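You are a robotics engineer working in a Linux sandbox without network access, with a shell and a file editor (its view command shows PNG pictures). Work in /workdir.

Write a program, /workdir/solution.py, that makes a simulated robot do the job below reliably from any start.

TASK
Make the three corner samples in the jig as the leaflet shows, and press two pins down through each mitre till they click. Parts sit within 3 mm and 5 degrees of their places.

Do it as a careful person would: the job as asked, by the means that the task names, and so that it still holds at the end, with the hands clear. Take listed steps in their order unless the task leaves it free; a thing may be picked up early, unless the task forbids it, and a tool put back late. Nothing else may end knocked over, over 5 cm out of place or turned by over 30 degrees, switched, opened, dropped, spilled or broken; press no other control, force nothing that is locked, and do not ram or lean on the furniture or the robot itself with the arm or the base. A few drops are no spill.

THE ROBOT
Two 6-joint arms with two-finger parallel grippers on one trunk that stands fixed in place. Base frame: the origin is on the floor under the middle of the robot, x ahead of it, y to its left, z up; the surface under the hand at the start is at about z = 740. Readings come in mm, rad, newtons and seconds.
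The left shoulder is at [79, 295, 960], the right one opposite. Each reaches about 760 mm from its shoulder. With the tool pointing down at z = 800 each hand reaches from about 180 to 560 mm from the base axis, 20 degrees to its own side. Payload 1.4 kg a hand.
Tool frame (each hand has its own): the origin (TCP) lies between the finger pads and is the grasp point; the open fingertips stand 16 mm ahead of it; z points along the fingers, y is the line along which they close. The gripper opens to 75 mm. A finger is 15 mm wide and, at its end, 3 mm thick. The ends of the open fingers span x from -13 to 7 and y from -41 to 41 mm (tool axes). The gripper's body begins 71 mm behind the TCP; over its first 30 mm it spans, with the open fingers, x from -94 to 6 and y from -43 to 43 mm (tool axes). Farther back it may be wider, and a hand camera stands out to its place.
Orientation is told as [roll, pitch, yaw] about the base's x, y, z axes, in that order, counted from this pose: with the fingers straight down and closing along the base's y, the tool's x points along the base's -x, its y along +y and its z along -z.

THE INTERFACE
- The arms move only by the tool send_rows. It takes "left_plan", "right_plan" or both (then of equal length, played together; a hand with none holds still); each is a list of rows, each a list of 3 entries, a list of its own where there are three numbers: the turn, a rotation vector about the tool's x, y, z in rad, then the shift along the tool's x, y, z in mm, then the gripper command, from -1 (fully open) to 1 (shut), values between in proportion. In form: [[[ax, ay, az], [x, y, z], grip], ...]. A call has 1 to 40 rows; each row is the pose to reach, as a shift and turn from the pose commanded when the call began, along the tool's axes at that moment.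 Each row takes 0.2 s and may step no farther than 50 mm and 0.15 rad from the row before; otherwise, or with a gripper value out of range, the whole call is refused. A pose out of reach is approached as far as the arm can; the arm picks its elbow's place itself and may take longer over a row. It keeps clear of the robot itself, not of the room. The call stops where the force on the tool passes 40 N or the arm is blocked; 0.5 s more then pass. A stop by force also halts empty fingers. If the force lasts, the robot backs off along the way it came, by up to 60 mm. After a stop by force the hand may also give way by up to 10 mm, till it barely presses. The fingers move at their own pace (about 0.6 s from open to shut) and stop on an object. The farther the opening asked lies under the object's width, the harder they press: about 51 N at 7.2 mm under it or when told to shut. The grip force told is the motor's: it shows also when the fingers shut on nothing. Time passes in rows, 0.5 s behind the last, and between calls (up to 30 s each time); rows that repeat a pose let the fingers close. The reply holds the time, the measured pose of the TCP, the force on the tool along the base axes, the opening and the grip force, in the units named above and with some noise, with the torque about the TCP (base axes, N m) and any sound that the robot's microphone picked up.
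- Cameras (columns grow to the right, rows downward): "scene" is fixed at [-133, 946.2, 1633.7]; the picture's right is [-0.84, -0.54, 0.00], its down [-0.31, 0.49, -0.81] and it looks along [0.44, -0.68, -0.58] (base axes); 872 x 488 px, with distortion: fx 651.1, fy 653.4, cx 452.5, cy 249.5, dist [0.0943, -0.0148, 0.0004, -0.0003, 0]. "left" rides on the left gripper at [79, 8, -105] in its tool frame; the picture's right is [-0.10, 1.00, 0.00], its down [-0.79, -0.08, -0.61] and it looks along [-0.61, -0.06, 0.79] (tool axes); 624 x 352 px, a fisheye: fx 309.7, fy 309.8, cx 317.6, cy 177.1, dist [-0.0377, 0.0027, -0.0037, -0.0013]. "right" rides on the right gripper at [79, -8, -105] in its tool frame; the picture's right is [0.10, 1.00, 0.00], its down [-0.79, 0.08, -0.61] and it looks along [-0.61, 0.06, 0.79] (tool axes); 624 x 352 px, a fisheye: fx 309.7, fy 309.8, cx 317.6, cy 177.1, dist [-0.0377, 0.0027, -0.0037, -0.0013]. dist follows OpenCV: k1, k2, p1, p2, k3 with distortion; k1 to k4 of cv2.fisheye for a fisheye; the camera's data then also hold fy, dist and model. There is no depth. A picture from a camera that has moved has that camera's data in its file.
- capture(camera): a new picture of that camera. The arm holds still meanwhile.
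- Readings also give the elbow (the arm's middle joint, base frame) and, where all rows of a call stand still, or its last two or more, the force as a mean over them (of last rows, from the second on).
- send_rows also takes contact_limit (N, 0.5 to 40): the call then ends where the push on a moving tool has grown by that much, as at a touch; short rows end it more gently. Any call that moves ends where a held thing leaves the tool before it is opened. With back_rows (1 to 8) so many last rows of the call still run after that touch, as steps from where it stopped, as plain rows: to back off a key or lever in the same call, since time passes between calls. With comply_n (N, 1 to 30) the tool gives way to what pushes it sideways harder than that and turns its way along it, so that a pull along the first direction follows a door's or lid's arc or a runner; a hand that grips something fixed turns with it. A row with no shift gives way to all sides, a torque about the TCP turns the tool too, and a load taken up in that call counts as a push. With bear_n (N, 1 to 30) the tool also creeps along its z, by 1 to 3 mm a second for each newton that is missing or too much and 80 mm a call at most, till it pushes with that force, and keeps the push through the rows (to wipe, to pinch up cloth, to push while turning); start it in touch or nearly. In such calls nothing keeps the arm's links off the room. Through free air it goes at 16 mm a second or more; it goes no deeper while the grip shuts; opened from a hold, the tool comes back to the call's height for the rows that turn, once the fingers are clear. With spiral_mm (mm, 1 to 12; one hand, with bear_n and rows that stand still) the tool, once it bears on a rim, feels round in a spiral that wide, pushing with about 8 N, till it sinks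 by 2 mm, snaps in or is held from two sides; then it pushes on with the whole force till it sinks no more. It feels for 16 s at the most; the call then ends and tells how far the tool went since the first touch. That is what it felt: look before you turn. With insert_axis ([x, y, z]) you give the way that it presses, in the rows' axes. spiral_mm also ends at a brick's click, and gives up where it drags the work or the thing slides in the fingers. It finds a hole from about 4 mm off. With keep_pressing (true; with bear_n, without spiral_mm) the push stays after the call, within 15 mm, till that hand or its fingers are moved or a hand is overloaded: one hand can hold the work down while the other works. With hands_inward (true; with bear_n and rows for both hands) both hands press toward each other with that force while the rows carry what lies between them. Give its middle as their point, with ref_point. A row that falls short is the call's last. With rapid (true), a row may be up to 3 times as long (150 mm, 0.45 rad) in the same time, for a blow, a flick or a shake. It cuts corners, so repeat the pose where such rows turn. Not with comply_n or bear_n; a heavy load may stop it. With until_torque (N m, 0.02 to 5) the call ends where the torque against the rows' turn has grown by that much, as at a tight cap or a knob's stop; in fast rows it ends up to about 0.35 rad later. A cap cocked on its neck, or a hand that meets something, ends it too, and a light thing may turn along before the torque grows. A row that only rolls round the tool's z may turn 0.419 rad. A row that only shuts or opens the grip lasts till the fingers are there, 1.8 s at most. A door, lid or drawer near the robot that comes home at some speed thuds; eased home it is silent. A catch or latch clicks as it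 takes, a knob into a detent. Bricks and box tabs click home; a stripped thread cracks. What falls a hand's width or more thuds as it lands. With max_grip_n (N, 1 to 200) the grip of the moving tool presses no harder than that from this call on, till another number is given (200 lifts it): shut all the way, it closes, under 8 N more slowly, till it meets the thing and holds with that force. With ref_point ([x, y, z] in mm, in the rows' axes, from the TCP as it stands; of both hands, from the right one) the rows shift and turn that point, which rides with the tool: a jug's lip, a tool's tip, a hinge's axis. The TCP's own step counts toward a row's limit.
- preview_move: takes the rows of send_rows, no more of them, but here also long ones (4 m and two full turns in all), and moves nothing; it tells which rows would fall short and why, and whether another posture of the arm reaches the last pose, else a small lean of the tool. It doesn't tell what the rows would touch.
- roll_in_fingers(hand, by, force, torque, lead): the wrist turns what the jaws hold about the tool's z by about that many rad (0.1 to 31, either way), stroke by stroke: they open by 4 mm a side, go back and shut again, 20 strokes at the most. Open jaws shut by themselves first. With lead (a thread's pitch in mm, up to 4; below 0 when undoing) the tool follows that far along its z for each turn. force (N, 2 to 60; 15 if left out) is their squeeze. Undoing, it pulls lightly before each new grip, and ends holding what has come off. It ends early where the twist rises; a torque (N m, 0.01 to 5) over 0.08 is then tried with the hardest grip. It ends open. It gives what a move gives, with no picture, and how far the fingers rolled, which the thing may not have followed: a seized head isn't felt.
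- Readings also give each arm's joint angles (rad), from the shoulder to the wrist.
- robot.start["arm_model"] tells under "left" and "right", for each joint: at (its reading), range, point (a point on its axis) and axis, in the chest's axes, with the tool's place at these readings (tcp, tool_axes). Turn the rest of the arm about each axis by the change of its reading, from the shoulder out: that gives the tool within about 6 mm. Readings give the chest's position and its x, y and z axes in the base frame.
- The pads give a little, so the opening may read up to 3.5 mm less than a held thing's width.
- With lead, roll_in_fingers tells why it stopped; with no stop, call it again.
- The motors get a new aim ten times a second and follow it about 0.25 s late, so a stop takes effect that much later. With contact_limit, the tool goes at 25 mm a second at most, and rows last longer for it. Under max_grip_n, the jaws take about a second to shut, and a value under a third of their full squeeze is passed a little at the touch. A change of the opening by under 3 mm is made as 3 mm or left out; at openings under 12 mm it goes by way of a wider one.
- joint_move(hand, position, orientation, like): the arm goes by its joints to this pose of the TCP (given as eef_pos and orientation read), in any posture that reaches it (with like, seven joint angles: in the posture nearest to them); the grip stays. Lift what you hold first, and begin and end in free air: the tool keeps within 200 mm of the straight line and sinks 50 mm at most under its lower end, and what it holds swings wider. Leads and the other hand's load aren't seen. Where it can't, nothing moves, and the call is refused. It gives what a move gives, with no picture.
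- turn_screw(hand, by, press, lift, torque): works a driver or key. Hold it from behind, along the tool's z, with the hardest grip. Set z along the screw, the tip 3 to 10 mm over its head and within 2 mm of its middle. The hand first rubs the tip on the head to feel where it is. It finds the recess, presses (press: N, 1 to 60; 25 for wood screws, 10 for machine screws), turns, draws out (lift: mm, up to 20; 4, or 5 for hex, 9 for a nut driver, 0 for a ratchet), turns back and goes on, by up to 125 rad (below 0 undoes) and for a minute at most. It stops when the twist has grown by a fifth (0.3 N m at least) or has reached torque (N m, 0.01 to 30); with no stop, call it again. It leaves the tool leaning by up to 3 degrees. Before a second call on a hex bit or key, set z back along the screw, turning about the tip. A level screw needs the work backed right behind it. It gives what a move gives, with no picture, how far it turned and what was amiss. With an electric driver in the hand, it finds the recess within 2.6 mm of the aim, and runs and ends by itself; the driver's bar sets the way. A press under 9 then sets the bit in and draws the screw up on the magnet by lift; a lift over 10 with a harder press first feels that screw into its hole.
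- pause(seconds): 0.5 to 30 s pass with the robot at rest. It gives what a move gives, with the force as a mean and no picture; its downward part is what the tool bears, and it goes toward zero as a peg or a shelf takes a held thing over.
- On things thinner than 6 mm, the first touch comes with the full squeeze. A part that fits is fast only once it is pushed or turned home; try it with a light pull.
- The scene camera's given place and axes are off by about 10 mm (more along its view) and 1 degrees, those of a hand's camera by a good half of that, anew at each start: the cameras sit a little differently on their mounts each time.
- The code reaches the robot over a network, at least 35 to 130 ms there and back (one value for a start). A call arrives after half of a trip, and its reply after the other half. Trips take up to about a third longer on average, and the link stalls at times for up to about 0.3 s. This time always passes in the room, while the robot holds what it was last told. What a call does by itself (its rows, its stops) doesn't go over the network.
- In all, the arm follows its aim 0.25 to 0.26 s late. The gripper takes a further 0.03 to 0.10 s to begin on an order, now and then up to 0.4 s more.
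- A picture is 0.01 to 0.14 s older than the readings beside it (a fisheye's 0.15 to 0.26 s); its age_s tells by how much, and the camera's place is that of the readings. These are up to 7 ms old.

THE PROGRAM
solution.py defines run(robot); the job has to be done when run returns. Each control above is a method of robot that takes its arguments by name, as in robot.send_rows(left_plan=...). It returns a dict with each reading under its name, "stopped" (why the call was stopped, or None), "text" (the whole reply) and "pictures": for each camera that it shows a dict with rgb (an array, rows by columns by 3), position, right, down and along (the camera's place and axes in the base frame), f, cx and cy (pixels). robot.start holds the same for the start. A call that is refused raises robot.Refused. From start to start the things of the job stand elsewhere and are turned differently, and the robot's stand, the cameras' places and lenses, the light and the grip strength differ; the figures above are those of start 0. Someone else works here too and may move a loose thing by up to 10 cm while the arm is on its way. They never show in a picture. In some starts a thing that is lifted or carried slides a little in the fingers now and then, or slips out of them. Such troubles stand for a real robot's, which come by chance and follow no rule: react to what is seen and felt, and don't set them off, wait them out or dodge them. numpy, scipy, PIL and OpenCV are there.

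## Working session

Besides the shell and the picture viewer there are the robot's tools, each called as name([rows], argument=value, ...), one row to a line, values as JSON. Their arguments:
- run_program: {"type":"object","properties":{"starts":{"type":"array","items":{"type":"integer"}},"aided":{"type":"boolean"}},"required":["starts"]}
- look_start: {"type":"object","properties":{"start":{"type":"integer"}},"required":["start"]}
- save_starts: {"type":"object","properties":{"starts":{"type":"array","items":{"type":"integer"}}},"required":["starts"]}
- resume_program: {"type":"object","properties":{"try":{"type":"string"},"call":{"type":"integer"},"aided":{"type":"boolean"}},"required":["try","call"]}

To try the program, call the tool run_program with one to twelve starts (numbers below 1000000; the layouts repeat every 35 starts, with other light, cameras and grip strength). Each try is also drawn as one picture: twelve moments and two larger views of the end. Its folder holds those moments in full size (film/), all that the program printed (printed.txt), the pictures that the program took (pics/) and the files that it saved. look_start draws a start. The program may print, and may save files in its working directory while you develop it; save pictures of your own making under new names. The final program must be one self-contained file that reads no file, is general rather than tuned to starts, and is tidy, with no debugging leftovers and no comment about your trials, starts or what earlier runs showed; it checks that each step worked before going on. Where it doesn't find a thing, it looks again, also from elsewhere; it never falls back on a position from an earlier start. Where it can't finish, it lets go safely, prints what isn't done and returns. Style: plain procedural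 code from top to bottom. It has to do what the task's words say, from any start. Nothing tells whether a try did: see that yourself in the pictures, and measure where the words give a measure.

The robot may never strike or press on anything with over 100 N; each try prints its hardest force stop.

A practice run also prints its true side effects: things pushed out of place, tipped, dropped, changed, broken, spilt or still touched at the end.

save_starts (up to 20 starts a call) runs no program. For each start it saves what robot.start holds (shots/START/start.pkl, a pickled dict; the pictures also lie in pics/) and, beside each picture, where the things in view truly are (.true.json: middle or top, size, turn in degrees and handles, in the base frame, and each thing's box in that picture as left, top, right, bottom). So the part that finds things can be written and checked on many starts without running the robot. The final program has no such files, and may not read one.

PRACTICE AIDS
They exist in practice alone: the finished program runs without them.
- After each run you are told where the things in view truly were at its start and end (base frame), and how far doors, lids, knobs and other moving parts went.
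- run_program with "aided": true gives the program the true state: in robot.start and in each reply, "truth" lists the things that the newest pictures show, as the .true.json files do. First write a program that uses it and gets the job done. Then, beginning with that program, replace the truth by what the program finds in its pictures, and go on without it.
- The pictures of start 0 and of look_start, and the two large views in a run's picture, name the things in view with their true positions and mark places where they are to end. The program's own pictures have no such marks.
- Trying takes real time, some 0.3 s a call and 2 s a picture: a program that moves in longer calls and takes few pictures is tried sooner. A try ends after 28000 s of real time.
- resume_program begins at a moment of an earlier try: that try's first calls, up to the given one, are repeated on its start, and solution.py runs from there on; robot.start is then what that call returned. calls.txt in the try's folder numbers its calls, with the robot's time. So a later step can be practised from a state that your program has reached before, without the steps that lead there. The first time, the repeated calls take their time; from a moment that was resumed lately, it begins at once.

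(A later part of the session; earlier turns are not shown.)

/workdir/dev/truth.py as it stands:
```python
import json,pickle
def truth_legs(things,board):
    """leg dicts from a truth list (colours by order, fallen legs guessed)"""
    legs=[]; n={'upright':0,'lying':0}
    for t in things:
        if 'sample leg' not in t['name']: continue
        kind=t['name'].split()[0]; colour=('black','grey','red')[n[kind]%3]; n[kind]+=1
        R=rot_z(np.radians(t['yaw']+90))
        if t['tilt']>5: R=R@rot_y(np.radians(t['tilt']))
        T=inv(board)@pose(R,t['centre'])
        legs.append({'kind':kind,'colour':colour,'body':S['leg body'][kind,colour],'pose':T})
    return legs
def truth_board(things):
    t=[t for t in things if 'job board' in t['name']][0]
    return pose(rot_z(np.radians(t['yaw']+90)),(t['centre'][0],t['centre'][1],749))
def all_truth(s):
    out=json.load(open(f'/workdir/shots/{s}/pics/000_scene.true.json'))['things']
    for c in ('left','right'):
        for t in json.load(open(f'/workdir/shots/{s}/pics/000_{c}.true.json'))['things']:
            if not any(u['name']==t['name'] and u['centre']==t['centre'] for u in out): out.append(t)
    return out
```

```bash
cd /workdir; cat src/g_legs.py src/i_loose.py; cat dev/hooks.py
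```

```text
# ---------------------------------------------------------------- handling the legs

def fit_leg(leg, T, pictures, spread, reaches):
    """Refines a leg's pose T in located pictures; spread is its doubt along and about the board's axes."""
    others = [item for item in world_items() if item[0] is not leg['body']]
    backdrops = [seen_from(picture['pose'], others) + picture['own'] for picture in pictures]
    axes = np.kron(np.eye(2), T[:3, :3])

    def views(X):
        return [(picture, seen_from(picture['pose'], [(leg['body'], X)]) + backdrop, (0,))
                for picture, backdrop in zip(pictures, backdrops)]

    return refine(T, views, axes.T @ firmness(*spread) @ axes, reaches)


def fit_grasp(hand, picture, grasp):
    """Refines the held leg's pose in the tool's frame."""
    arm = S[hand]
    backdrop = seen_from(picture['pose'], world_items()) + seen_from(arm['mount'], hand_items(EYE, arm['gap']))
    axes = np.kron(np.eye(2), grasp[:3, :3])

    def views(X):
        return [(picture, seen_from(arm['mount'], [(arm['holds']['body'], X)]) + backdrop, (0,))]

    return refine(grasp, views, axes.T @ firmness(2, 0.4, 2, 0.01, 0.04, 0.01) @ axes, (10, 5, 3))


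def still_held(hand):
    """Tells whether the leg is still in the fingers, and measures how it sits there: it may have slid."""
    arm = S[hand]
    if arm['gap'] < 10:
        note('  LOST', arm['gap'], extra())
        arm['holds']['last seen'], arm['holds'] = tool_now(hand)[:3, 3], None
        return False
    picture = look(hand)
    fit = fit_grasp(hand, picture, arm['grasp'])
    if fit['score'] < 0.85 * arm['grasp score'] or norm(offset(fit['pose'], arm['grasp']) / np.repeat([2.5, 0.05], 3)) > 1:
        slid = [fit_grasp(hand, picture, shift((x, 0, z)) @ turned_about(PAD, (0, turn, 0)) @ arm['grasp'])
                for x, z, turn in grid([-8, 0, 8], [-4, 5], [-0.2, 0, 0.2])]
        note('  slid?', '%.2f' % fit['score'], '%.2f' % max(other['score'] for other in slid))
        fit = max([fit] + slid, key=lambda other: other['score'] + 0.06 * (other is fit))
    note('  grasp', DEV['n'], '%.2f %d' % (fit['score'], fit['due']), mm(offset(fit['pose'], arm['grasp'])))
    if fit['score'] > 0.2:
        arm['grasp'], arm['grasp score'] = fit['pose'], fit['score']
    return True


def between_pads(grasp):
    """A leg's pose in the tool's frame, once the pads have squared and centred it."""
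    k = np.abs(grasp[1, :3]).argmax()
    grasp = turned_about(PAD, np.cross(grasp[:3, k] * np.sign(grasp[1, k]), (0, 1, 0))) @ grasp
    return shift((0, -grasp[1, 3], 0)) @ grasp


def back_off(hand):
    T = tool_now(hand)
    return slide_to(hand, T @ BACK_OFF) or slide_to(hand, T @ shift((0, 0, -25)))


def pick(leg, move, fresh):
    """Grips a leg and lifts it. If it isn't there, its pose is forgotten; a fresh pose outweighs a poor close view."""
    hand, arm = move['hand'], S[move['hand']]
    arm['opening'], leg['last seen'] = move['width'] + move['from']['spread'], leg['pose'][:3, 3]
    T = tools_at(move['from'], move['grasp'])
    move_to(hand, T @ BACK_OFF)
    for _ in range(2):
        fit = fit_leg(leg, leg['pose'], [look(hand)], (3, 3, 0.3, 0.01, 0.01, 0.08), (12, 6, 3))
        note('  leg', DEV['n'], '%.2f %d' % (fit['score'], fit['due']), mm(offset(fit['pose'], leg['pose'])))
        if fit['score'] > 0.27:
            leg['pose'] = fit['pose']
        elif fit['score'] < 0.17 and not fresh:
            slide_to(hand, T @ BACK_OFF)
            leg['pose'] = None
            return False
        T = tools_at(dict(move['from'], pose=leg['pose']), move['grasp'])
        slide_to(hand, T @ shift((0, 0, -14)))
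    slide_to(hand, T)
    settle(hand, T, PAD, (1.5, 1.2, 0.03), 6)
    grasp, leg['pose'] = inv(tool_now(hand)) @ leg['pose'], None
    set_gap(hand, 0.0)
    note('  gap', arm['gap'], mm(offset(tool_now(hand), T)))
    if abs(arm['gap'] - move['width'] + 1) > 3.5:
        set_gap(hand, move['width'] + move['from']['spread'])
        back_off(hand)
        return False
    arm.update({'holds': leg, 'grasp': between_pads(grasp), 'grasp score': 0.4, 'width': move['width']})
    slide_to(hand, shift(move['from']['way'][0]) @ T)
    return still_held(hand)


def carry_to(hand, T):
    return slide_to(hand, T @ inv(S[hand]['grasp']))


def held_pose(hand):
    return tool_now(hand) @ S[hand]['grasp']


def leading(hand, point, force):
    """How far the joints' aims have to lead for a point of the tool to push with that force."""
    return board_jacobian(hand, point)[:3].T @ force / STIFFNESS * 1.13e-3


def shake(hand, point, miss, force):
    """Presses a point of the tool down lightly and urges it to all sides with a force, most of all against its miss."""
    arm = S[hand]
    sink = np.linalg.solve(board_jacobian(hand, point), [0, 0, -1, 0, 0, 0]) * [0, 1, 1, 0, 0, 0]
    middle = arm['q'] + leading(hand, point, np.r_[np.clip(-0.35 * miss[:2], -1.2, 1.2), -1.5])
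    middle += friction_lead(hand, np.sign(sink) * (np.abs(sink) > 0.0007))
    circle = [middle + leading(hand, point, [-force * np.cos(a), force * np.sin(a), 0]) for a in np.arange(9) * np.pi / 4]
    send(hand, [middle] + circle + [middle])


def hover(hand, T, point, within):
    """Brings the held leg to T, with most care for one point of it."""
    carry_to(hand, T)
    settle(hand, T @ inv(S[hand]['grasp']), apply(S[hand]['grasp'], point), (within, 1.5, 0.015), 8)


def enter_pocket(hand, place, aside):
    """Leads the held upright's foot into its pocket. Tells whether it will slide home when it is let go."""
    home, foot = seat(S[hand]['holds']), (0, 0, -50)
    hover(hand, shift((aside - 0.5, 0.5, 49)) @ home, foot, 0.8)
    carry_to(hand, shift((aside - 0.5, 0, 36)) @ home)
    for force in (1.5, 1.5, 2.5, 2.5, 0):
        miss = apply(held_pose(hand), foot) - apply(home, foot)
        note('  foot', miss, S[hand]['force'], legtruth(hand))
        if miss[2] < 39.3:
            carry_to(hand, place['pose'])
            return True
        if force:
            shake(hand, apply(S[hand]['grasp'], foot), miss - (aside, 0, 0), force)
    return miss[2] < 43.2 and norm(miss[:2]) < 4


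def enter_channel(hand, place, aside):
    """Lowers the held lying leg into its channel, or onto the near edge of it. Tells whether it got there."""
    foot, goal = (0, 0, -9), shift((aside / 2, 0, 0)) @ place['pose']
    lift = goal[2, 3] - seat(S[hand]['holds'])[2, 3]
    hover(hand, shift((0, 1, max(14 - lift, 4.5))) @ goal, foot, 0.6)
    note('  above', mm(offset(held_pose(hand), goal)))
    carry_to(hand, shift((0, 0.5, -1.5)) @ goal)
    for force in (1.5, 1.5, 0):
        miss = apply(held_pose(hand), foot) - apply(goal, foot)
        note('  down', 'tilt %.0f lift %.1f' % (np.degrees(place['tilt']), lift), miss, S[hand]['force'], legtruth(hand))
        if miss[2] < 2 and miss[0] < 2:
            return True
        if force:
            shake(hand, apply(S[hand]['grasp'], foot), miss, force)
    return miss[2] + lift < 11 and abs(miss[0]) < 4


def tip_in(hand):
    """Barely frees a lying leg that leans in its channel, and strokes its top upright with the nearer finger's tip."""
    arm = S[hand]
    set_gap(hand, arm['width'] + 3.7)
    note('  free', arm['gap'], legtruth(hand))
    T, elbow = tool_now(hand), min(arm['q'][2], 0.9)
    tip = np.array([0.3 - 6.2 * np.sign(T[2, 0]), -np.sign(T[0, 1]) * arm['gap'] / 2, 16])
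    for x, z in ((-9.3, 112.5), (-8.5, 120)):
        goal = apply(S['jig'], (JIG_X + x, apply(T, tip)[1], z))
        tools = [pose(rot_y(-more) @ T[:3, :3], goal) @ shift(-tip) for more in np.arange(0, 0.2, 0.015)]
        tool = next((tool for tool in tools if joints_toward(hand, tool)[2] > elbow), tools[-1])
        follow(hand, between(hand, arm['q'], joints_toward(hand, tool), 2.5))
        note('  tip', apply(T, tip) - (JIG_X, 0, 0), apply(tool_now(hand), tip) - (JIG_X, 0, 0), legtruth(hand))


def seat_guesses(leg):
    """Poses in which a leg may be left in its seat or stuck above it."""
    if leg['kind'] == 'upright':
        return [shift(lift * UP) @ seat(leg) for lift in range(0, 43, 7)]
    return [seat(leg) @ pose(rot_y(-tilt), (x, 0, lift))
            for tilt, x, lift in ((0, 0, 0), (0.24, -1.5, 6), (0.42, -2, 5.3), (0.66, -1, 4), (-0.25, 0.4, 1.7), (0, 0, 6))]


def check_seat(leg, pictures):
    """Looks, from more sides while that is unclear, whether the leg is all the way down in its seat, or stuck above it."""
    guesses, leg['pose'] = seat_guesses(leg), seat(leg)
    for _ in range(3):
        look_for(apply(leg['pose'], LEG_SPOTS[::20] @ LIKE_UPRIGHT[leg['kind']][:3, :3]) * (1, 1, 0) + SAMPLE_TOP * UP, 170, pictures)
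        fits = [fit_leg(leg, guess, pictures, (0.3, 0.5, 0.6, 0.008, 0.015, 0.008), (5, 3)) for guess in guesses]
        home = [norm(offset(fit['pose'], guesses[0]) / [2.5, 2.5, 2.2, 0.05, 0.09, 0.05]) < 1 for fit in fits]
        yes, no = [max([fit['score'] for fit, there in zip(fits, home) if there == side], default=0) for side in (True, False)]
        note('  sits', DEV['n'], np.array([fit['score'] for fit in fits]), np.array(home) * 1, mm(offset(fits[0]['pose'], guesses[0])), legtruth(None, leg))
        if max(yes, no) > 0.3 and abs(yes - no) > 0.07:
            break
    leg['seated'] = yes > max(no - 0.03, 0.22)
    leg['pose'] = guesses[0] if leg['seated'] else max(fits, key=lambda fit: fit['score'])['pose'] if no > 0.27 else None


def put(hand, wanted):
    """Sets the held leg down at a place or, where that cannot be done, at a resting place."""
    arm, leg, place = S[hand], S[hand]['holds'], wanted
    for attempt, aside in enumerate((0, 0, -2.5, 2.5, 0, 0)):
        place = destination(hand, place if attempt < 4 else None)
        if place is None:
            break
        for k, step in enumerate(place['way'][::-1]):
            (slide_to if k else move_to)(hand, shift(step) @ place['pose'] @ inv(arm['grasp']))
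            if not still_held(hand):
                return
        if destination(hand, place) is not place:
            continue
        if 'seat' in place:
            reached = (enter_pocket if leg['kind'] == 'upright' else enter_channel)(hand, place, aside)
        else:
            hover(hand, shift(12 * UP) @ place['pose'], (0, 0, -45 * (leg['kind'] == 'upright')), 3)
            carry_to(hand, shift(-1.5 * UP) @ place['pose'])
            reached = held_pose(hand)[2, 3] < place['pose'][2, 3] + 5
        if reached:
            break
        ease(hand)
        carry_to(hand, shift(12 * UP) @ held_pose(hand))
    ease(hand)
    leg['pose'] = held_pose(hand)
    leg['last seen'], arm['holds'] = leg['pose'][:3, 3], None
    if place and 'tilt' in place and leg['pose'][2, 3] > seat(leg)[2, 3] + 2.5:
        note('  lean', legtruth(hand, leg))
        tip_in(hand)
    set_gap(hand, arm['width'] + (place['spread'] if place else 14))
    note('  open', legtruth(hand, leg))
    back_off(hand)
    if place and 'seat' in place:
        check_seat(leg, [look(hand)])
    else:
        fit = fit_leg(leg, leg['pose'], [look(hand)], (3, 3, 3, 0.05, 0.05, 0.05), (12, 6, 3))
        note('  rests', DEV['n'], '%.2f %d' % (fit['score'], fit['due']), mm(offset(fit['pose'], leg['pose'])))
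        leg['pose'] = at_rest(fit['pose']) if fit['score'] > 0.24 and 'seat' not in wanted else None


def seat_leg(leg):
    """Brings a leg to its seat, by as many moves as that takes."""
    for _ in range(8):
        fresh = leg['pose'] is None
        if fresh:
            find_again(leg)
        move = None if leg['pose'] is None or leg['seated'] else plan_move(leg)
        note(leg['kind'], leg['colour'], 't %.0f' % S['reply']['clock'], move and describe(leg, move))
        if move is None:
            return
        park(OTHER[move['hand']])
        if pick(leg, move, fresh):
            put(move['hand'], move['to'])
        if leg['seated']:
            return


# ---------------------------------------------------------------- finding a pin that has fallen

def mark_specks(picture):
    """Adds maps to a located picture: where it should show a plain face, how much each pixel stands out there, and how far."""
    uv = grid(np.arange(0, 352, 2.0), np.arange(0, 624, 2.0))[:, ::-1]
    rays, pins = pixel_rays(picture, uv), [(S['pin body'], shift(top)) for top in S['pins'] if top is not None]
    distance, _, material, normal = cast(seen_from(picture['pose'], world_items() + pins) + picture['own'], rays)
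    distance = np.minimum(distance, 2000)
    face = ((normal * rays).sum(1) * distance + 1000 * material).reshape(176, 312)
    plain = in_frame(picture, uv) & (material != MATERIAL['hand']) & (material != MATERIAL['unknown'])
    plain = cv2.erode(plain.reshape(176, 312) * 1.0, np.ones((3, 3))) * (cv2.morphologyEx(face, cv2.MORPH_GRADIENT, np.ones((3, 3))) < 0.1)
    plain, distance = [np.kron(a.reshape(176, 312), np.ones((2, 2))) for a in (plain, distance)]
    change = np.log(picture['soft'] + 10) - np.log(cv2.medianBlur(picture['soft'].round().astype(np.uint8), 13) + 10.0)
    odd = norm(change @ (np.eye(3) - 0.28))
    speck = plain * np.maximum(odd - 2 * np.median(odd[plain > 0]), 0) / 0.05
    picture['specks'] = np.dstack([plain, speck, distance]).astype(np.float32)


def pin_shows(pictures, heads, shanks, blur):
    """How well the pictures show a pin with each of these heads and directions, from 0 to 1."""
    points = heads[:, None] + np.linspace(0.5, PIN_LENGTH - 1.5, 14)[:, None] * shanks[:, None]
    shown, due = np.zeros(len(heads)), np.full(len(heads), 5.0)
    for picture in pictures:
        P = apply(inv(picture['pose']), points)
        plain, speck, distance = np.moveaxis(sample(picture['blurred'][blur], project(picture, P)), -1, 0)
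        weight = (norm(P) < distance + 4) * np.minimum(280 / norm(P), 2) ** 2
        shown, due = shown + (weight * speck).sum(1), due + (weight * plain).sum(1)
    return shown / due


def fit_pin(pictures, heads, shanks, reach):
    """Breeds a pin's head and direction from these seeds till the pictures show it best. Gives both and how well."""
    world, random = obstacles(), np.random.default_rng(0)
    for spread in np.geomspace(reach, 0.2, 16):
        ends = np.vstack([heads, heads + PIN_LENGTH * shanks])
        afloat = np.minimum(np.abs(depths(world['planes'], ends).min(1).reshape(2, -1) - [[2], [0.5]]), 5).sum(0)
        shows = pin_shows(pictures, heads, shanks, int(spread > 1.2))
        order = np.argsort(0.012 * afloat - shows)
        best, parents = (heads[order[0]], shanks[order[0]], shows[order[0]]), np.resize(order[:30], 600)
        steps = random.normal(size=(2, 600, 3)) * spread * (random.random((600, 3)) < 0.7) * (np.arange(600) >= 30)[:, None]
        heads, shanks = heads[parents] + steps[0], unit(shanks[parents] + steps[1] / 15)
    return best


def seek_pin(pictures, passed):
    """The likeliest pin in the pictures, away from the places that were passed over: its head, direction and how well it shows."""
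    seeds, random = [], np.random.default_rng(0)
    for picture in pictures:
        mark_specks(picture)
        plain, speck, distance = np.moveaxis(picture['specks'], -1, 0)
        picture['blurred'] = [np.dstack([plain, np.tanh(speck), distance]),
                              np.dstack([gaussian_filter(plain, 1.5), gaussian_filter(np.tanh(speck), 1.5) * 1.8, distance])]
        v, u = np.unravel_index(np.argsort(-(gaussian_filter(np.tanh(speck), 2) * plain).ravel())[:3000:12], plain.shape)
        seeds.append(apply(picture['pose'], pixel_rays(picture, np.c_[u, v]) * (distance[v, u, None] - 1.5)))
    seeds = np.repeat(np.vstack(seeds), 10, 0)
    shanks = unit(random.normal(size=seeds.shape) * [1, 1, 0])
    heads = seeds - shanks * random.uniform(5, 20, (len(seeds), 1))
    shows, fits = pin_shows(pictures, heads, shanks, 1), []
    for place in passed:
        shows[norm(seeds - place) < 20] = 0
    for _ in range(6):
        near = norm(seeds - seeds[shows.argmax()]) < 25
        fits.append(fit_pin(pictures, heads[near], shanks[near], 4))
        shows[near] = 0
    return fits
import pickle,time,sys
cv2.setNumThreads(1)
np.set_printoptions(precision=2,suppress=True,linewidth=200)
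DEV=dict(n=0)
_locate=locate
def locate(hand,picture,strained=False):
    t=time.process_time(); e=tool_now(hand); p=_locate(hand,picture,strained); DEV['n']+=1; DEV['T']=p['tool']; x=offset(p['tool'],e)
    d={k:v for k,v in p.items() if k not in('soft','own')}; a=S[hand]
    pickle.dump(dict(pic=d,hand=hand,tag=DEV.get('tag',''),gap=a['gap'],mount=a['mount'],q=a['q'],holds=a['holds'] and (a['holds'].get('kind'),a['holds'].get('colour')),grasp=a.get('grasp'),board=S['board'],jig=S['jig'],
        legs=[(l['kind'],l['colour'],l['pose']) for l in S['legs']],truth=DEV.get('truth')),open('c%03d.pkl'%DEV['n'],'wb'))
    if DEV.get('v',1): print('  pic',DEV['n'],hand[0],'%.2f %d'%(p['fit']['score'],p['fit']['due']),x[:3],x[3:]*1e3,'%.1fs'%(time.process_time()-t))
    return p
def capture(camera):
    r=listen(S['robot'].capture(camera=camera)); DEV['truth']=r.get('truth'); return prepared(r['pictures'][camera])
def deg(T): return Rotation.from_matrix(T[:3,:3]).as_euler('xyz',degrees=True)
def go(hand,T,step=35):
    q=joints_for(hand,T); ok=follow(hand,between(hand,S[hand]['q'],q,step))
    if not ok: print('GO',S['reply']['stopped'],S['reply']['text'][:200])
def extra(): return ' | '.join(l for l in S['reply']['text'].split('\n') if not l.startswith(('left_','right_','chest','clock','left joints','right joints')))
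_print=print
def print(*a,**k):
    with open('log.txt','a') as f: _print(*a,**k,file=f)
def resumed(robot,path):
    S.clear(); S.update(pickle.load(open('/workdir/runs/'+path+'/S.pkl','rb'))); S['robot']=robot; S['reply']=robot.start; build_models()
    for l in S['legs']: l['body']=S['leg body'][l['kind'],l['colour']]
def save_state():
    pickle.dump({k:v for k,v in S.items() if k not in('robot','reply')},open('S.pkl','wb'))
def pin_truth(name):
    if not DEV.get('aided'): return ''
    h=np.array([JIG_X,STATION_Y[name[0]]+HOLES_Y[name[1]],SAMPLE_TOP]); ps=[(apply(DEV['B'],t['centre'])-h+(0,0,12.5),t['tilt']) for t in DEV['truth'] or [] if t['name']=='corner pin']
    ps=[p for p in ps if norm(p[0][:2])<6]
    return '| '+' '.join('%s t%d'%(p.round(1),t) for p,t in ps)
note=print
def mm(x): return np.round(x*[1,1,1,1e3,1e3,1e3],1)
def describe(leg,m):
    T=tools_at(m['from'],m['grasp']); G=tools_at(m['to'],m['grasp'])
    return '%s n%d c%.1f w%.0f skew%.1f from %s %s to %s %s %s'%(m['hand'],m['moves'],m['cost'],m['width'],m['from']['cost'],T[:3,3].round(),T[:3,2],G[:3,3].round(),G[:3,2],'seat%.1f'%m['to']['cost'] if 'seat' in m['to'] else 'rest')
exec(open('/workdir/dev/truth.py').read())
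def peek(hand):
    if DEV.get('aided'): DEV['truth']=S['robot'].capture(camera=hand).get('truth')
def legtruth(hand,leg=None):
    if not DEV.get('aided'): return ''
    if hand: peek(hand)
    leg=DEV['leg']=leg or S[hand]['holds'] or DEV['leg']; B=DEV['B']; at=held_pose(hand)[:3,3] if leg['pose'] is None else leg['pose'][:3,3]
    ts=[t for t in DEV['truth'] if leg['kind'] in t['name']]
    if not ts: return 'unseen'
    t=min(ts,key=lambda t:norm(apply(B,t['centre'])-at)); j=[u for u in DEV['truth'] if 'jig' in u['name']]
    return '| true %s y%d t%d %s'%((apply(B,t['centre'])-seat(leg)[:3,3]-(-.4,0,.5)).round().astype(int),t['yaw']+90,t['tilt'],' '.join('JIG %s %d'%((apply(B,u['centre'])-(60,0,49)).round().astype(int),u['tilt']) for u in j if u['tilt'] or norm(apply(B,u['centre'])[:2]-(60,0))>1.5))
def start_dev(robot):
    DEV['v']=0; th=robot.start.get('truth')
    if th: DEV.update(aided=True,B=inv(truth_board(th)))
_send=send; DEV['sends']=[]
def send(hand,aims,**k):
    a=S[hand]; before=(a['aim'].copy(),a['q'].copy()); ok=_send(hand,aims,**k)
    DEV['sends'].append((hand,sys._getframe(1).f_code.co_name,len(aims),*before,a['aim'].copy(),a['q'].copy(),DEV['n'],DEV.get('tag'),a['force'])); return ok
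def save_sends(): pickle.dump(DEV['sends'],open('sends.pkl','wb'))
```

```bash
cd /workdir; ls runs | grep -E '^03[89]'; cut -c1-220 runs/038_start212/log.txt | head -120
```

```text
038_start201
038_start202
038_start203
038_start204
038_start205
038_start206
038_start207
038_start208
038_start209
038_start211
038_start212
038_start213
039_start210
039_start214
039_start215
039_start217
039_start227
039_start233
039_start234
039_start238
039_start240
039_start242
 found 1 14 missing [('upright', 'red')]
 found 1 16 missing [('upright', 'red')]
 found 0.7 18 missing []
  odd 1387 [('r', np.float64(29.8), np.float64(-0.5), np.float64(0.35), 10), ('r', np.float64(29.8), np.float64(-1.3), np.float64(0.45), 23), ('r', np.float64(29.8), np.float64(-1.5), np.float64(0.53), 19), ('r', np.floa
upright red t 143 None
upright grey t 143 right n1 c3.7 w18 skew0.0 from [-20.  52.  61.] [ 0.33  0.08 -0.94] to [60. 34. 92.] [ 0.    0.34 -0.94] seat0.0
  leg 19 0.50 132 [-0.4 -0.1  0.1 -2.9 -1.9 -4.2]
  leg 20 0.51 151 [ 0.1 -0.  -0.1  0.  -2.5  9. ]
  gap 17.2 [ 1.  -1.3  0.3 -2.7 -7.2 -0.3]
  grasp 21 0.46 101 [ 0.4 -0.2 -0.1 -9.8 -3.2 -4.1]
  grasp 22 0.46 106 [ 0.2  0.   0.  -2.7 -8.9 -5.2]
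  slid? 0.33 0.31
  grasp 23 0.33 82 [ 1.3  0.  -1.  -1.9  6.6 -3.4]
  foot [-2.14  0.38 44.44] [ 1.2 -0.4  8.4] | true [-2  4 45] y0 t0 
  foot [-0.88 -1.37 42.68] [-0.9 -0.5  1.9] | true [ 0  0 42] y0 t1 
  foot [-1.31 -1.27 40.63] [-3.3 -1.8 -0.8] | true [ 0  1 41] y0 t1 
  foot [-0.49 -1.72 38.45] [-2.8 -1.4 -0.9] | true [ 0  1 38] y0 t1 
  open | true [0 0 0] y0 t0 
  sits 25 [0.51 0.36 0.27 0.25 0.25 0.24 0.23] [1 0 0 0 0 0 0] [-0.  -0.4  0.1 -0.4 -7.5 -2.7] | true [0 0 0] y0 t0 
  odd 570 [('r', np.float64(29.8), np.float64(1.4), np.float64(0.18), 15), ('r', np.float64(29.8), np.float64(1.9), np.float64(0.16), 13), ('r', np.float64(29.8), np.float64(1.2), np.float64(0.19), 17), ('r', np.float64(
upright black t 208 right n2 c15.7 w30 skew5.2 from [190. 102.  13.] [ 0.37  0.54 -0.76] to [-130.   36.   22.] [ 0.25  0.59 -0.77] rest
  leg 26 0.62 146 [ 0.2  0.4 -0.4  0.5  0.2 -2.5]
  leg 27 0.45 131 [  0.5   2.2  -0.2   2.5 -10.2   1.6]
  STOP right stopped in row 3 (right hand): the held thing left the tool; the commanded pose is now the measured one stopped in row 3 (right hand): the held thing left the tool; the commanded pose is now the measured one
  gap 0.0 [  7.7   3.4  21.9   6.2 -42.2  -2.4]
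 found 1 31 missing []
  odd 115 [('r', np.float64(29.8), np.float64(-5.8), np.float64(0.47), 6), ('r', np.float64(29.8), np.float64(-4.0), np.float64(0.68), 11), ('r', np.float64(29.8), np.float64(-5.1), np.float64(0.62), 4), ('r', np.float64
upright black t 269 None
  odd 1387 [('r', np.float64(29.8), np.float64(-0.9), np.float64(0.29), 24), ('r', np.float64(29.8), np.float64(-1.3), np.float64(0.54), 21), ('r', np.float64(29.8), np.float64(-2.0), np.float64(0.51), 32), ('r', np.floa
upright red t 269 None
  odd 115 [('r', np.float64(29.8), np.float64(-5.8), np.float64(0.47), 6), ('r', np.float64(29.8), np.float64(-4.0), np.float64(0.68), 11), ('r', np.float64(29.8), np.float64(-5.1), np.float64(0.62), 4), ('r', np.float64
upright black t 269 None
lying grey t 269 right n1 c4.6 w18 skew0.0 from [-132.  -69.   36.] [ 0.27 -0.21 -0.94] to [ 60.  27. 117.] [ 0.    0.34 -0.94] seat0.0
  leg 32 0.78 83 [ 0.4  0.1 -0.2 -2.8  0.4  5.1]
  leg 33 0.69 81 [-0.   0.  -0.2 -3.9 -1.5 -0. ]
  gap 17.1 [ 0.2  0.5 -0.2  4.4  3.5 -1.3]
  grasp 34 0.72 62 [ -0.1  -0.5   0.   -6.7 -24.1  -7.8]
  grasp 35 0.70 55 [-1.1  0.   0.1  2.1 24.7  2.3]
  grasp 36 0.69 62 [ 0.6  0.1 -1.1 -0.5  2.8 -2. ]
  above [ 0.1  0.6 14.8  8.7  4.3 -5.4]
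  down tilt 0 lift 0.0 [-0.04  0.57  0.05] [0.9 0.1 6.6] | true [0 1 0] y0 t0 
  open | true [0 0 0] y0 t0 
  sits 38 [0.77 0.12 0.14 0.15 0.18 0.4 ] [1 0 0 0 0 0] [ 0.1 -0.3  0.5  1.3 13.4 -2.7] | true [0 0 0] y0 t0 
pin ('grey', 0) ('right', array([0.3 , 0.28, 0.19])) t 336 
  take 2 gap 2.7 [ 1.08 -0.39 11.89]
    tip 42 [-0.23  1.13] 44
    hole 43 [0.39 0.03] 0.32 [0.33 0.03]
    hole 44 [0.11 0.04] 0.33 [0.42 0.06]
    hole 45 [-0.04  0.01] 0.35 [0.39 0.07]
   aimed 2 45 [-0.02  0.29] [0. 0. 0.] | [ 0.6  1.  29. ] t0
   dip 46 [-0.74 -0.77 -4.28] [0.1 0.1 1. ] | [-0.4  0.  21. ] t1
   sink 0 [-0.95 -0.32 17.09] [ 0.2 -0.2  0.9] | [-1.4  0.  17. ] t0
   sink 1 [ 0.38 -0.32 16.8 ] [1.91 1.84 2.74] | [ 0.6  0.  17. ] t1
   sink 2 [-0.12 -0.42 16.75] [-2.9 -1.3  3. ] | [-0.4  0.  17. ] t0
   sink 3 [-0.2   0.02 16.47] [1.2 0.8 2.1] | [-0.4  0.  16. ] t1
   sink 4 [-0.96 -0.08 11.18] [-1.1 -0.2  2. ] | [-1.4  0.  11. ] t0
   push 4 [ 0.41  0.31 10.02] [1.7 2.1 6.6] 2.7 | [ 0.6  1.  10. ] t1 
   push 8 [-0.02  0.18  9.2 ] [ 0.8 -0.4  9.1] 2.7 | [-0.4  0.   9. ] t1 
   push 12 [-1.08  0.04  6.22] [ 0.3 -0.1 10.7] 2.7 |  
   after 56 6.2210565556242585 | 
   aimed 4 61 [-0.34  0.11] [0.   0.   6.22] | [-0.4  0.   6. ] t0
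   dip 62 [0.55 0.15 7.1 ] [-0.6 -0.3  3.3] | [-0.4  1.   6. ] t0
   dip 63 [1.1  0.48 6.95] [2.2 1.  5.3] | [0.6 1.  6. ] t1
   push 4 [0.74 0.27 6.85] [1.4 1.2 5.5] 0.0 | [0.6 1.  6. ] t0 
   push 8 [-0.94 -0.04  3.98] [-2.5 -1.   6.4] 0.0 |  
   push 12 [-0.92  0.36  1.79] [ 1.   0.  12.5] 0.0 |  heard: snap
   pressed 66 True | 
pin ('grey', 1) ('right', array([0.3 , 0.19, 0.17])) t 426 
  take 3 gap 2.7 [ 1.82  0.91 11.57]
    tip 70 [-0.79 -1.52] 32
    hole 71 [0.59 0.18] 0.36 [0.5  0.16]
    hole 72 [0.12 0.  ] 0.33 [0.6  0.16]
   aimed 1 72 [-0.02 -0.11] [0. 0. 0.] | [ 1.6  1.  31. ] t4
   dip 73 [-0.75 -0.43 -3.67] [-0.1 -0.3  0.4] | [-0.4  0.  21. ] t4
   dip 74 [-0.94 -0.53 -7.64] [ 1.1 -0.5  2.6] | [-0.4  0.  18. ] t4
   sink 0 [-0.18 -1.03 16.19] [1.6 0.4 2.4] | [-0.4  0.  16. ] t4
   sink 1 [-0.31 -0.98 16.13] [2.48 1.08 4.3 ] | [-0.4  0.  16. ] t4
   sink 2 [ 0.09 -0.78 16.12] [-2.2 -1.   2.4] | [ 0.6  0.  16. ] t4
   sink 3 [-0.03 -0.67 15.93] [3.  0.9 2.6] | [-0.4  0.  16. ] t4
   sink 4 [-0.36 -0.92 15.92] [1.6 1.3 3.5] | [-0.4  0.  16. ] t4
   sink 5 [ 0.11 -0.61 15.95] [-1.  -1.8  2.4] | [ 0.6  0.  16. ] t4
   sink 6 [-0.95 -0.28 11.47] [2.4 0.7 3.5] | [-1.4  1.  12. ] t3
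   push 4 [-0.34 -0.69 10.37] [-1.  -1.6  3.3] 2.7 | [-0.4  0.  11. ] t3 
   push 8 [-0.43 -0.72  9.25] [-1.8 -1.3  5.7] 2.7 | [-0.4  0.  10. ] t3 
   push 12 [-0.63 -0.87  8.13] [ 0.2 -1.2 10.7] 2.7 | [-0.4  0.   8. ] t3 
   push 16 [-0.81 -0.65  6.11] [-0.6  1.  15.6] 2.7 | [-0.4  0.   6. ] t2 
   after 87 6.112688844323657 | [-0.4  0.   6. ] t2
   aimed 1 89 [ 0.06 -0.07] [0.   0.   6.11] | [-0.4  0.   7. ] t1
   dip 90 [0.56 0.64 7.5 ] [0.8 0.2 2.4] | [-0.4  0.   6. ] t1
   dip 91 [0.76 0.79 7.42] [2.  0.2 4.9] | [0.6 0.  6. ] t1
   push 4 [0.69 0.85 7.27] [1.5 1.  5.6] 0.0 | [0.6 0.  6. ] t1 
   push 8 [-0.21  0.54  4.19] [-0.7  0.3  7.8] 0.0 |  
   push 12 [-0.77  0.78  1.9 ] [-0.8 -0.1 12.6] 0.0 |  heard: snap
   pressed 94 True | 
Not done: the red upright leg is not in the jig; the black upright leg is not in the jig; the red lying leg is not in the jig; the black lying leg is not in the jig; the red sample's outer pin is not home; the black samp
```

```bash
cd /workdir; grep -v -E '^ +(tip|hole|dip|sink|push|aimed|take|after|pressed)' runs/038_start206/log.txt | cut -c1-220 | head -100; cat ov.py | head -40
```

```text
 found 1 14 missing []
  odd 6283 [('l', np.float64(29.8), 3, np.float64(0.17), 21), ('l', np.float64(29.8), 3, np.float64(0.15), 17), ('l', np.float64(29.8), 3, np.float64(0.11), 14), ('l', np.float64(29.8), 3, np.float64(0.09), 14), ('l', np
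upright red t 79 left n2 c12.2 w30 skew2.4 from [-131.  461.   17.] [-0.22  0.14 -0.97] to [-82. 167.  24.] [ 0.01 -0.   -1.  ] rest
  leg 15 0.51 66 [ 0.3 -0.  -0.   2.9  5.9 -5. ]
  leg 16 0.45 75 [ 0.1  0.  -0.1  5.1  0.7  1.9]
  gap 29.2 [-1.3  1.4 -0.6 -1.4  3.5  0.1]
  grasp 17 0.39 65 [ 0.8  1.4 -0.3 15.1  6.6 17.3]
  grasp 18 0.66 97 [-0.4 -0.2  0.5 12.2 11.8 -0.3]
  open | true [-179  270  -53] y162 t90 
  rests 19 0.77 107 [  0.7  -0.6  -4.9  -1.7 -11.6  28.2]
upright red t 135 left n2 c11.3 w30 skew0.0 from [-98. 174.  20.] [ 0.02  0.   -1.  ] to [-100.  174.   22.] [ 0.  0. -1.] rest
  leg 20 0.68 129 [ 0.2 -0.2 -0.1  0.4 -2.2  1.2]
  leg 21 0.63 134 [ 0.1  0.   0.   2.7 -1.6  1.3]
  gap 29.2 [ 1.2 -1.1 -0.7 -0.6  0.3  3.2]
  grasp 22 0.62 124 [ 1.   0.6 -0.3 -2.5  8.3  5.7]
  grasp 23 0.62 125 [ 0.1 -0.  -0.2 -0.9  1.9 -0.1]
  open | true [-180  269  -53] y163 t90 
  rests 24 0.68 126 [  0.7  -1.3  -3.2   4.2 -20.8   7.6]
upright red t 160 left n2 c11.5 w30 skew0.0 from [-99. 173.  20.] [ 0.02  0.   -1.  ] to [-100.  174.   22.] [ 0.  0. -1.] rest
  leg 25 0.67 129 [ 0.1  0.  -0.   1.4  0.2 -0.6]
  leg 26 0.63 135 [ 0.1  0.   0.1  4.2 -1.2  2.2]
  gap 29.2 [-0.5 -0.7  0.2 -5.4 -0.6 -0.6]
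  grasp 27 0.60 125 [-0.3  0.5 -0.7 -2.5  3.9  3.3]
  grasp 28 0.59 125 [ 0.  -0.  -0.1  0.4  1.2 -0.7]
  open | true [-181  271  -53] y163 t90 
  rests 29 0.69 128 [  0.9   0.3  -3.3   6.2 -23.3   6.4]
upright red t 180 left n2 c11.6 w30 skew0.0 from [-100.  175.   20.] [ 0.02  0.01 -1.  ] to [-100.  174.   22.] [ 0.  0. -1.] rest
  leg 30 0.68 125 [ 0.1  0.1 -0.1 -1.2  0.5 -0.3]
  leg 31 0.63 135 [ 0.1 -0.   0.1  2.8 -0.3  1.9]
  gap 29.2 [ 0.6 -0.3  0.2 -4.6 -1.2 -5.9]
  grasp 32 0.60 126 [-0.4  0.3 -0.9 -0.4  2.6 -6.4]
  grasp 33 0.60 125 [ 0.1  0.  -0.1 -1.2  1.  -0.4]
  open | true [-180  270  -53] y163 t90 
  rests 34 0.70 121 [  1.   -0.2  -2.    3.2 -25.3  -6.5]
upright red t 200 left n2 c11.5 w30 skew0.0 from [-100.  174.   20.] [ 0.02  0.   -1.  ] to [-100.  174.   22.] [ 0.  0. -1.] rest
  leg 35 0.65 129 [ 0.1 -0.  -0.1  1.1  0.9  0.2]
  leg 36 0.61 135 [0.1 0.1 0.1 3.  1.7 1.4]
  gap 29.2 [-1.7  0.4 -2.  -0.3  3.7 -0.9]
  slid? 0.57 0.57
  grasp 37 0.57 124 [-1.1  0.4 -2.8 -0.9  3.4 -3.6]
  grasp 38 0.58 125 [ 0.  -0.  -0.1  1.   1.8 -0.2]
  open | true [-181  269  -53] y162 t90 
  rests 39 0.66 131 [  1.   -0.5  -2.1   5.1 -20.6  -7. ]
upright red t 220 left n2 c11.4 w30 skew0.0 from [-101.  173.   20.] [ 0.02  0.01 -1.  ] to [-100.  174.   22.] [ 0.  0. -1.] rest
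  leg 40 0.66 131 [-0.   0.1 -0.1  0.6 -0.8 -0.2]
  leg 41 0.63 133 [ 0.  -0.   0.1  1.5  0.2  1.1]
  gap 29.2 [-0.  -0.1  0.6  0.1  1.3  1. ]
  grasp 42 0.59 127 [ 0.6  0.3 -0.5  0.4  6.5 -6.9]
  grasp 43 0.60 127 [ 0.1  0.  -0.2 -0.5  1.6 -0.4]
  open | true [-180  270  -53] y162 t90 
  rests 44 0.71 123 [  1.1   0.1  -2.5   5.8 -21.8  -5.8]
upright red t 242 left n2 c11.4 w30 skew0.0 from [-99. 174.  20.] [ 0.02  0.01 -1.  ] to [-101.  174.   22.] [ 0.  0. -1.] rest
  leg 45 0.67 129 [ 0.1  0.1 -0.   0.2  0.5  0.4]
  leg 46 0.61 135 [ 0.1 -0.   0.1  3.7 -0.7  1.5]
  gap 29.2 [-0.8  0.3  0.2 -3.  -4.  11.1]
  grasp 47 0.60 126 [-0.4  0.6 -0.5  1.1  3.1  4.5]
  grasp 48 0.59 125 [ 0.  -0.  -0.2  0.7  2.   0.1]
  open | true [-180  268  -53] y162 t90 
  rests 49 0.67 129 [  0.2  -1.   -2.9   0.1 -19.5   4.8]
upright red t 264 left n2 c11.4 w30 skew0.0 from [-99. 172.  20.] [ 0.02  0.   -1.  ] to [-100.  174.   22.] [ 0.  0. -1.] rest
  leg 50 0.69 126 [ 0.1  0.1 -0.   0.7 -1.5 -0.5]
  leg 51 0.63 135 [0.1 0.  0.1 2.6 0.3 1.3]
  gap 29.2 [ 0.6 -0.8 -0.4  0.3  0.2  0.4]
  grasp 52 0.60 124 [ 0.1  0.6 -0.7  1.5  6.6  4.2]
  grasp 53 0.61 126 [ 0.  -0.  -0.1 -0.4  1.4  0.4]
  open | true [-182  269  -53] y162 t90 
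  rests 54 0.69 127 [  0.8  -0.5  -1.6   5.5 -26.2  -2.8]
  odd 52 [('l', np.float64(29.8), np.float64(2.2), np.float64(0.22), 14), ('l', np.float64(29.8), np.float64(1.8), np.float64(0.26), 13), ('l', np.float64(29.8), np.float64(1.1), np.float64(0.24), 12), ('l', np.float64(2
upright grey t 284 left n3 c20.8 w30 skew5.2 from [191. 324.  13.] [ 0.6  -0.34 -0.73] to [-107.   42.   22.] [-0.2  -0.64 -0.74] rest
  leg 55 0.26 147 [ 0.1 -0.2  0.  -0.6  1.2 -0.1]
  leg 56 0.22 111 [0.2 0.1 0.3 2.9 0.8 7.6]
  gap 30.3 [-0.1 -1.5 -0.5  3.9 -1.4  5.3]
  slid? 0.09 0.15
  grasp 57 0.15 29 [ -4.    0.3   9.5   7.2 235.8   4.1]
  slid? 0.14 0.14
  grasp 58 0.14 47 [ 0.7  0.4  0.2  9.4 16.5  7.3]
  open | true [-182  -33  -53] y67 t90 
  rests 59 0.60 123 [ -2.1   3.8  -0.6   4.8   8.8 -95. ]
upright grey t 322 right n2 c11.3 w30 skew0.0 from [-128.  -12.   20.] [ 0.25  0.59 -0.77] to [-115.   51.   67.] [-0.38  0.66 -0.64] rest
  leg 60 0.55 136 [-0.7 -2.9  0.2 -4.1  1.1  2.9]
  leg 61 0.49 128 [ 0.3 -0.6 -0.2 -1.8 -1.2  4.4]
  gap 29.2 [ 2.3  1.4  0.2 -0.2 -2.3 -6. ]
  grasp 62 0.48 85 [  0.    0.1  -0.1 -10.4   0.2  -7. ]
  grasp 63 0.56 85 [ 0.2 -0.2 -0.2  7.9  1.7  1.2]
  open | true [-182   24  -12] y-60 t0 
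  rests 64 0.61 142 [-0.3 -0.1 -1.7 10.3 -1.7  0.3]
upright grey t 358 left n1 c5.7 w30 skew0.0 from [-125.   65.   67.] [ 0.39 -0.66 -0.64] to [ 54.  35. 110.] [ 0.77  0.   -0.64] seat0.6
  leg 65 0.67 37 [-0.3  0.6 -0.   0.2 -2.2 13.1]
  leg 66 0.59 31 [  0.2   0.   -0.1  -2.4   3.  -36.7]
  gap 29.2 [-0.2 -0.4  0.  -8.7  0.1 -4.7]
  grasp 67 0.64 37 [  0.8  -0.1  -0.6  -2.3 -21.5   1.6]
  slid? 0.41 0.39
  grasp 68 0.41 72 [-0.2 -0.1  0.6 -5.1  7.8  1.7]
  grasp 69 0.44 59 [ 0.1 -0.2  0.7 -9.8 -9.   5.1]
  foot [ 1.6  -0.38 41.24] [ 0.  -0.4  2.3] | true [ 2  0 43] y1 t1 
  foot [-0.74  1.13 31.94] [-0.4  0.7  0.1] | true [ 1  1 33] y1 t2 
  open | true [0 0 0] y0 t0 
  sits 71 [0.42 0.25 0.26 0.23 0.22 0.23 0.2 ] [1 0 0 0 0 0 0] [ 0.4 -0.4  0.1 -3.9  2.8 -4.5] | true [0 0 0] y0 t0 
upright black t 418 left n1 c5.2 w30 skew0.0 from [-158.  128.   70.] [ 0.5   0.01 -0.87] to [ 53. 160. 112.] [ 0.5   0.   -0.87] seat0.6
  leg 72 0.59 153 [-0.2 -0.3 -0.3 -1.8 -5.4 22.4]
# ov.py cols scale run[:idx,idx..] ... : pictures (upright) with the believed model drawn on
exec(open('/workdir/dev/off.py').read())
cols=int(sys.argv[1]); sc=float(sys.argv[2]); ims=[]; crop=None; plain=False
for a in sys.argv[3:]:
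    if a=='plain': plain=True; continue
    if a=='lines': plain=False; continue
    if ':' not in a: crop=list(map(int,a.split(','))); continue
    run,idx=a.split(':'); run=os.path.basename(glob.glob('/workdir/runs/'+run+'*')[0]) if '_' in run else run
    for n in map(int,idx.split(',')):
        p=load(run,[n])[0]; d=p['d']
        items=[(S['board body'],EYE),(S['jig body'],EYE)]+[(S['leg body'][k,c],T) for k,c,T in d['legs'] if T is not None]
        if d['holds']: items.append((S['leg body'][d['holds']],p['tool']@d['grasp'])); p['own']=p['own'][:-1]
        im=draw(p,[] if plain else items,sc)[::-1,::-1]
        if crop: im=im[int(crop[1]*sc):int(crop[3]*sc),int(crop[0]*sc):int(crop[2]*sc)]
        im=np.ascontiguousarray(im); cv2.putText(im,'%s %d'%(run[-3:],n),(3,14),0,0.5,(0,255,255),1); ims.append(im)
h=max(i.shape[0] for i in ims); w=max(i.shape[1] for i in ims); M=np.zeros(((len(ims)+cols-1)//cols*h,cols*w,3),np.uint8)
for k,i in enumerate(ims): M[k//cols*h:k//cols*h+i.shape[0],k%cols*w:k%cols*w+i.shape[1]]=i
cv2.imwrite('/workdir/tmp/o.png',M)
```

```bash
cd /workdir; cat dev/off.py; cat t20.py; cat t88.py; python ov.py 2 1.0 038_start212:26,27,28,31 038_start206:24,55
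```

```text
import os
os.environ['OMP_NUM_THREADS']=os.environ['OPENBLAS_NUM_THREADS']='1'
import glob,sys,time,pickle,json
exec(compile(''.join(open(f).read() for f in sorted(glob.glob('/workdir/src/*.py'))),'src','exec')); exec(open('/workdir/dev/truth.py').read())
np.set_printoptions(precision=2,suppress=True,linewidth=200); cv2.setNumThreads(1)
class Fake:
    def __init__(s,n): s.start=pickle.load(open(f'/workdir/shots/{n}/start.pkl','rb'))
def load(run,idx=None):
    """pictures of a run"""
    if 'board body' not in S: build_models()
    S.update(jig=EYE,pins=list(PIN_PLACES)); pics=[]
    for f in sorted(glob.glob(f'/workdir/runs/{run}/c[0-9]*.pkl')):
        if idx is not None and int(f[-7:-4]) not in idx: continue
        d=pickle.load(open(f,'rb')); p=prepared(d['pic']); p['own']=seen_from(d['mount'],hand_items(EYE,d['gap'])); p['tag']=d['tag']; p['n']=int(f[-7:-4]); p['d']=d
        if d['holds']: p['own']+=seen_from(d['mount'],[(S['leg body'][d['holds']],d['grasp'])])
        pics.append(p); S['board']=d['board']
    S['legs']=[{'kind':k,'colour':c,'body':S['leg body'][k,c],'pose':None} for k in LEG_AXES for c in LEG_COLOURS]
    return pics
def layout_truth(s):
    th=all_truth(s%35); return truth_legs(th,truth_board(th)),[t for t in th if 'sample leg' in t['name']]
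def draw(p,items,scale=1,colour=(0,255,0)):
    im=cv2.resize((255*(p['rgb'][:,:,::-1]/255.)**0.75).astype(np.uint8),None,fx=scale,fy=scale,interpolation=cv2.INTER_CUBIC)
    its=seen_from(p['pose'],items)
    for b,T in its:
        P=apply(T,b['points']); ok=cast(its+p['own'],unit(P))[0]>norm(P)-0.7
        for u,v in (project(p,P[ok])+0.5)*scale-0.5: cv2.circle(im,(int(round(u)),int(round(v))),0,colour,-1)
    return im
def run_truth(run):
    th=pickle.load(open(f'/workdir/runs/{run}/truth.pkl','rb')); return truth_legs(th,truth_board(th)),[t for t in th if 'sample leg' in t['name']]
DEV=dict(n=0); note=lambda *a,**k: None
def extra(): return ''
def mm(x): return np.round(x*[1,1,1,1e3,1e3,1e3],1)
import sys,time
exec(open("dev/off.py").read())
exec(open('dev/truth.py').read())
np.set_printoptions(precision=1,suppress=True,linewidth=200)
build_models()
for s in map(int,sys.argv[1:]):
    th=all_truth(s); S.update(seeking=False,jig=EYE,pins=list(PIN_PLACES),board=truth_board(th)); S['legs']=truth_legs(th,S['board'])
    for h in HANDS: S[h]={'seen':[],'holds':None,'stand':S['board']}
    out=[]
    for kind in ('upright','lying'):
        for leg in sorted([l for l in S['legs'] if l['kind']==kind],key=lambda l:LEG_COLOURS.index(l['colour'])):
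            t=time.time(); m=plan_move(leg); t=time.time()-t
            if m is None: out.append('NONE(%.0fs)'%t)
            else:
                out.append('%s%d/%.1f%s%s(%.0fs)'%(m['hand'][0],m['moves'],m['cost'],'S' if m['from']['cost'] else '',' t%.0f'%np.degrees(m['to']['tilt']) if 'tilt' in m['to'] else '',t))
            leg['pose']=seat(leg)
    print(s,S['board'][:2,3],' '.join(out),flush=True)
exec(open("t87.py").read().split("if __name__")[0]); note=print
for name in CASES:
    leg=case(name); t=time.time(); m=plan_move(leg); print(name,show(m),'%.0fs'%(time.time()-t),m and tools_at(m['from'],m['grasp'])[:3,1:].T.round(2).tolist(),flush=True)
```

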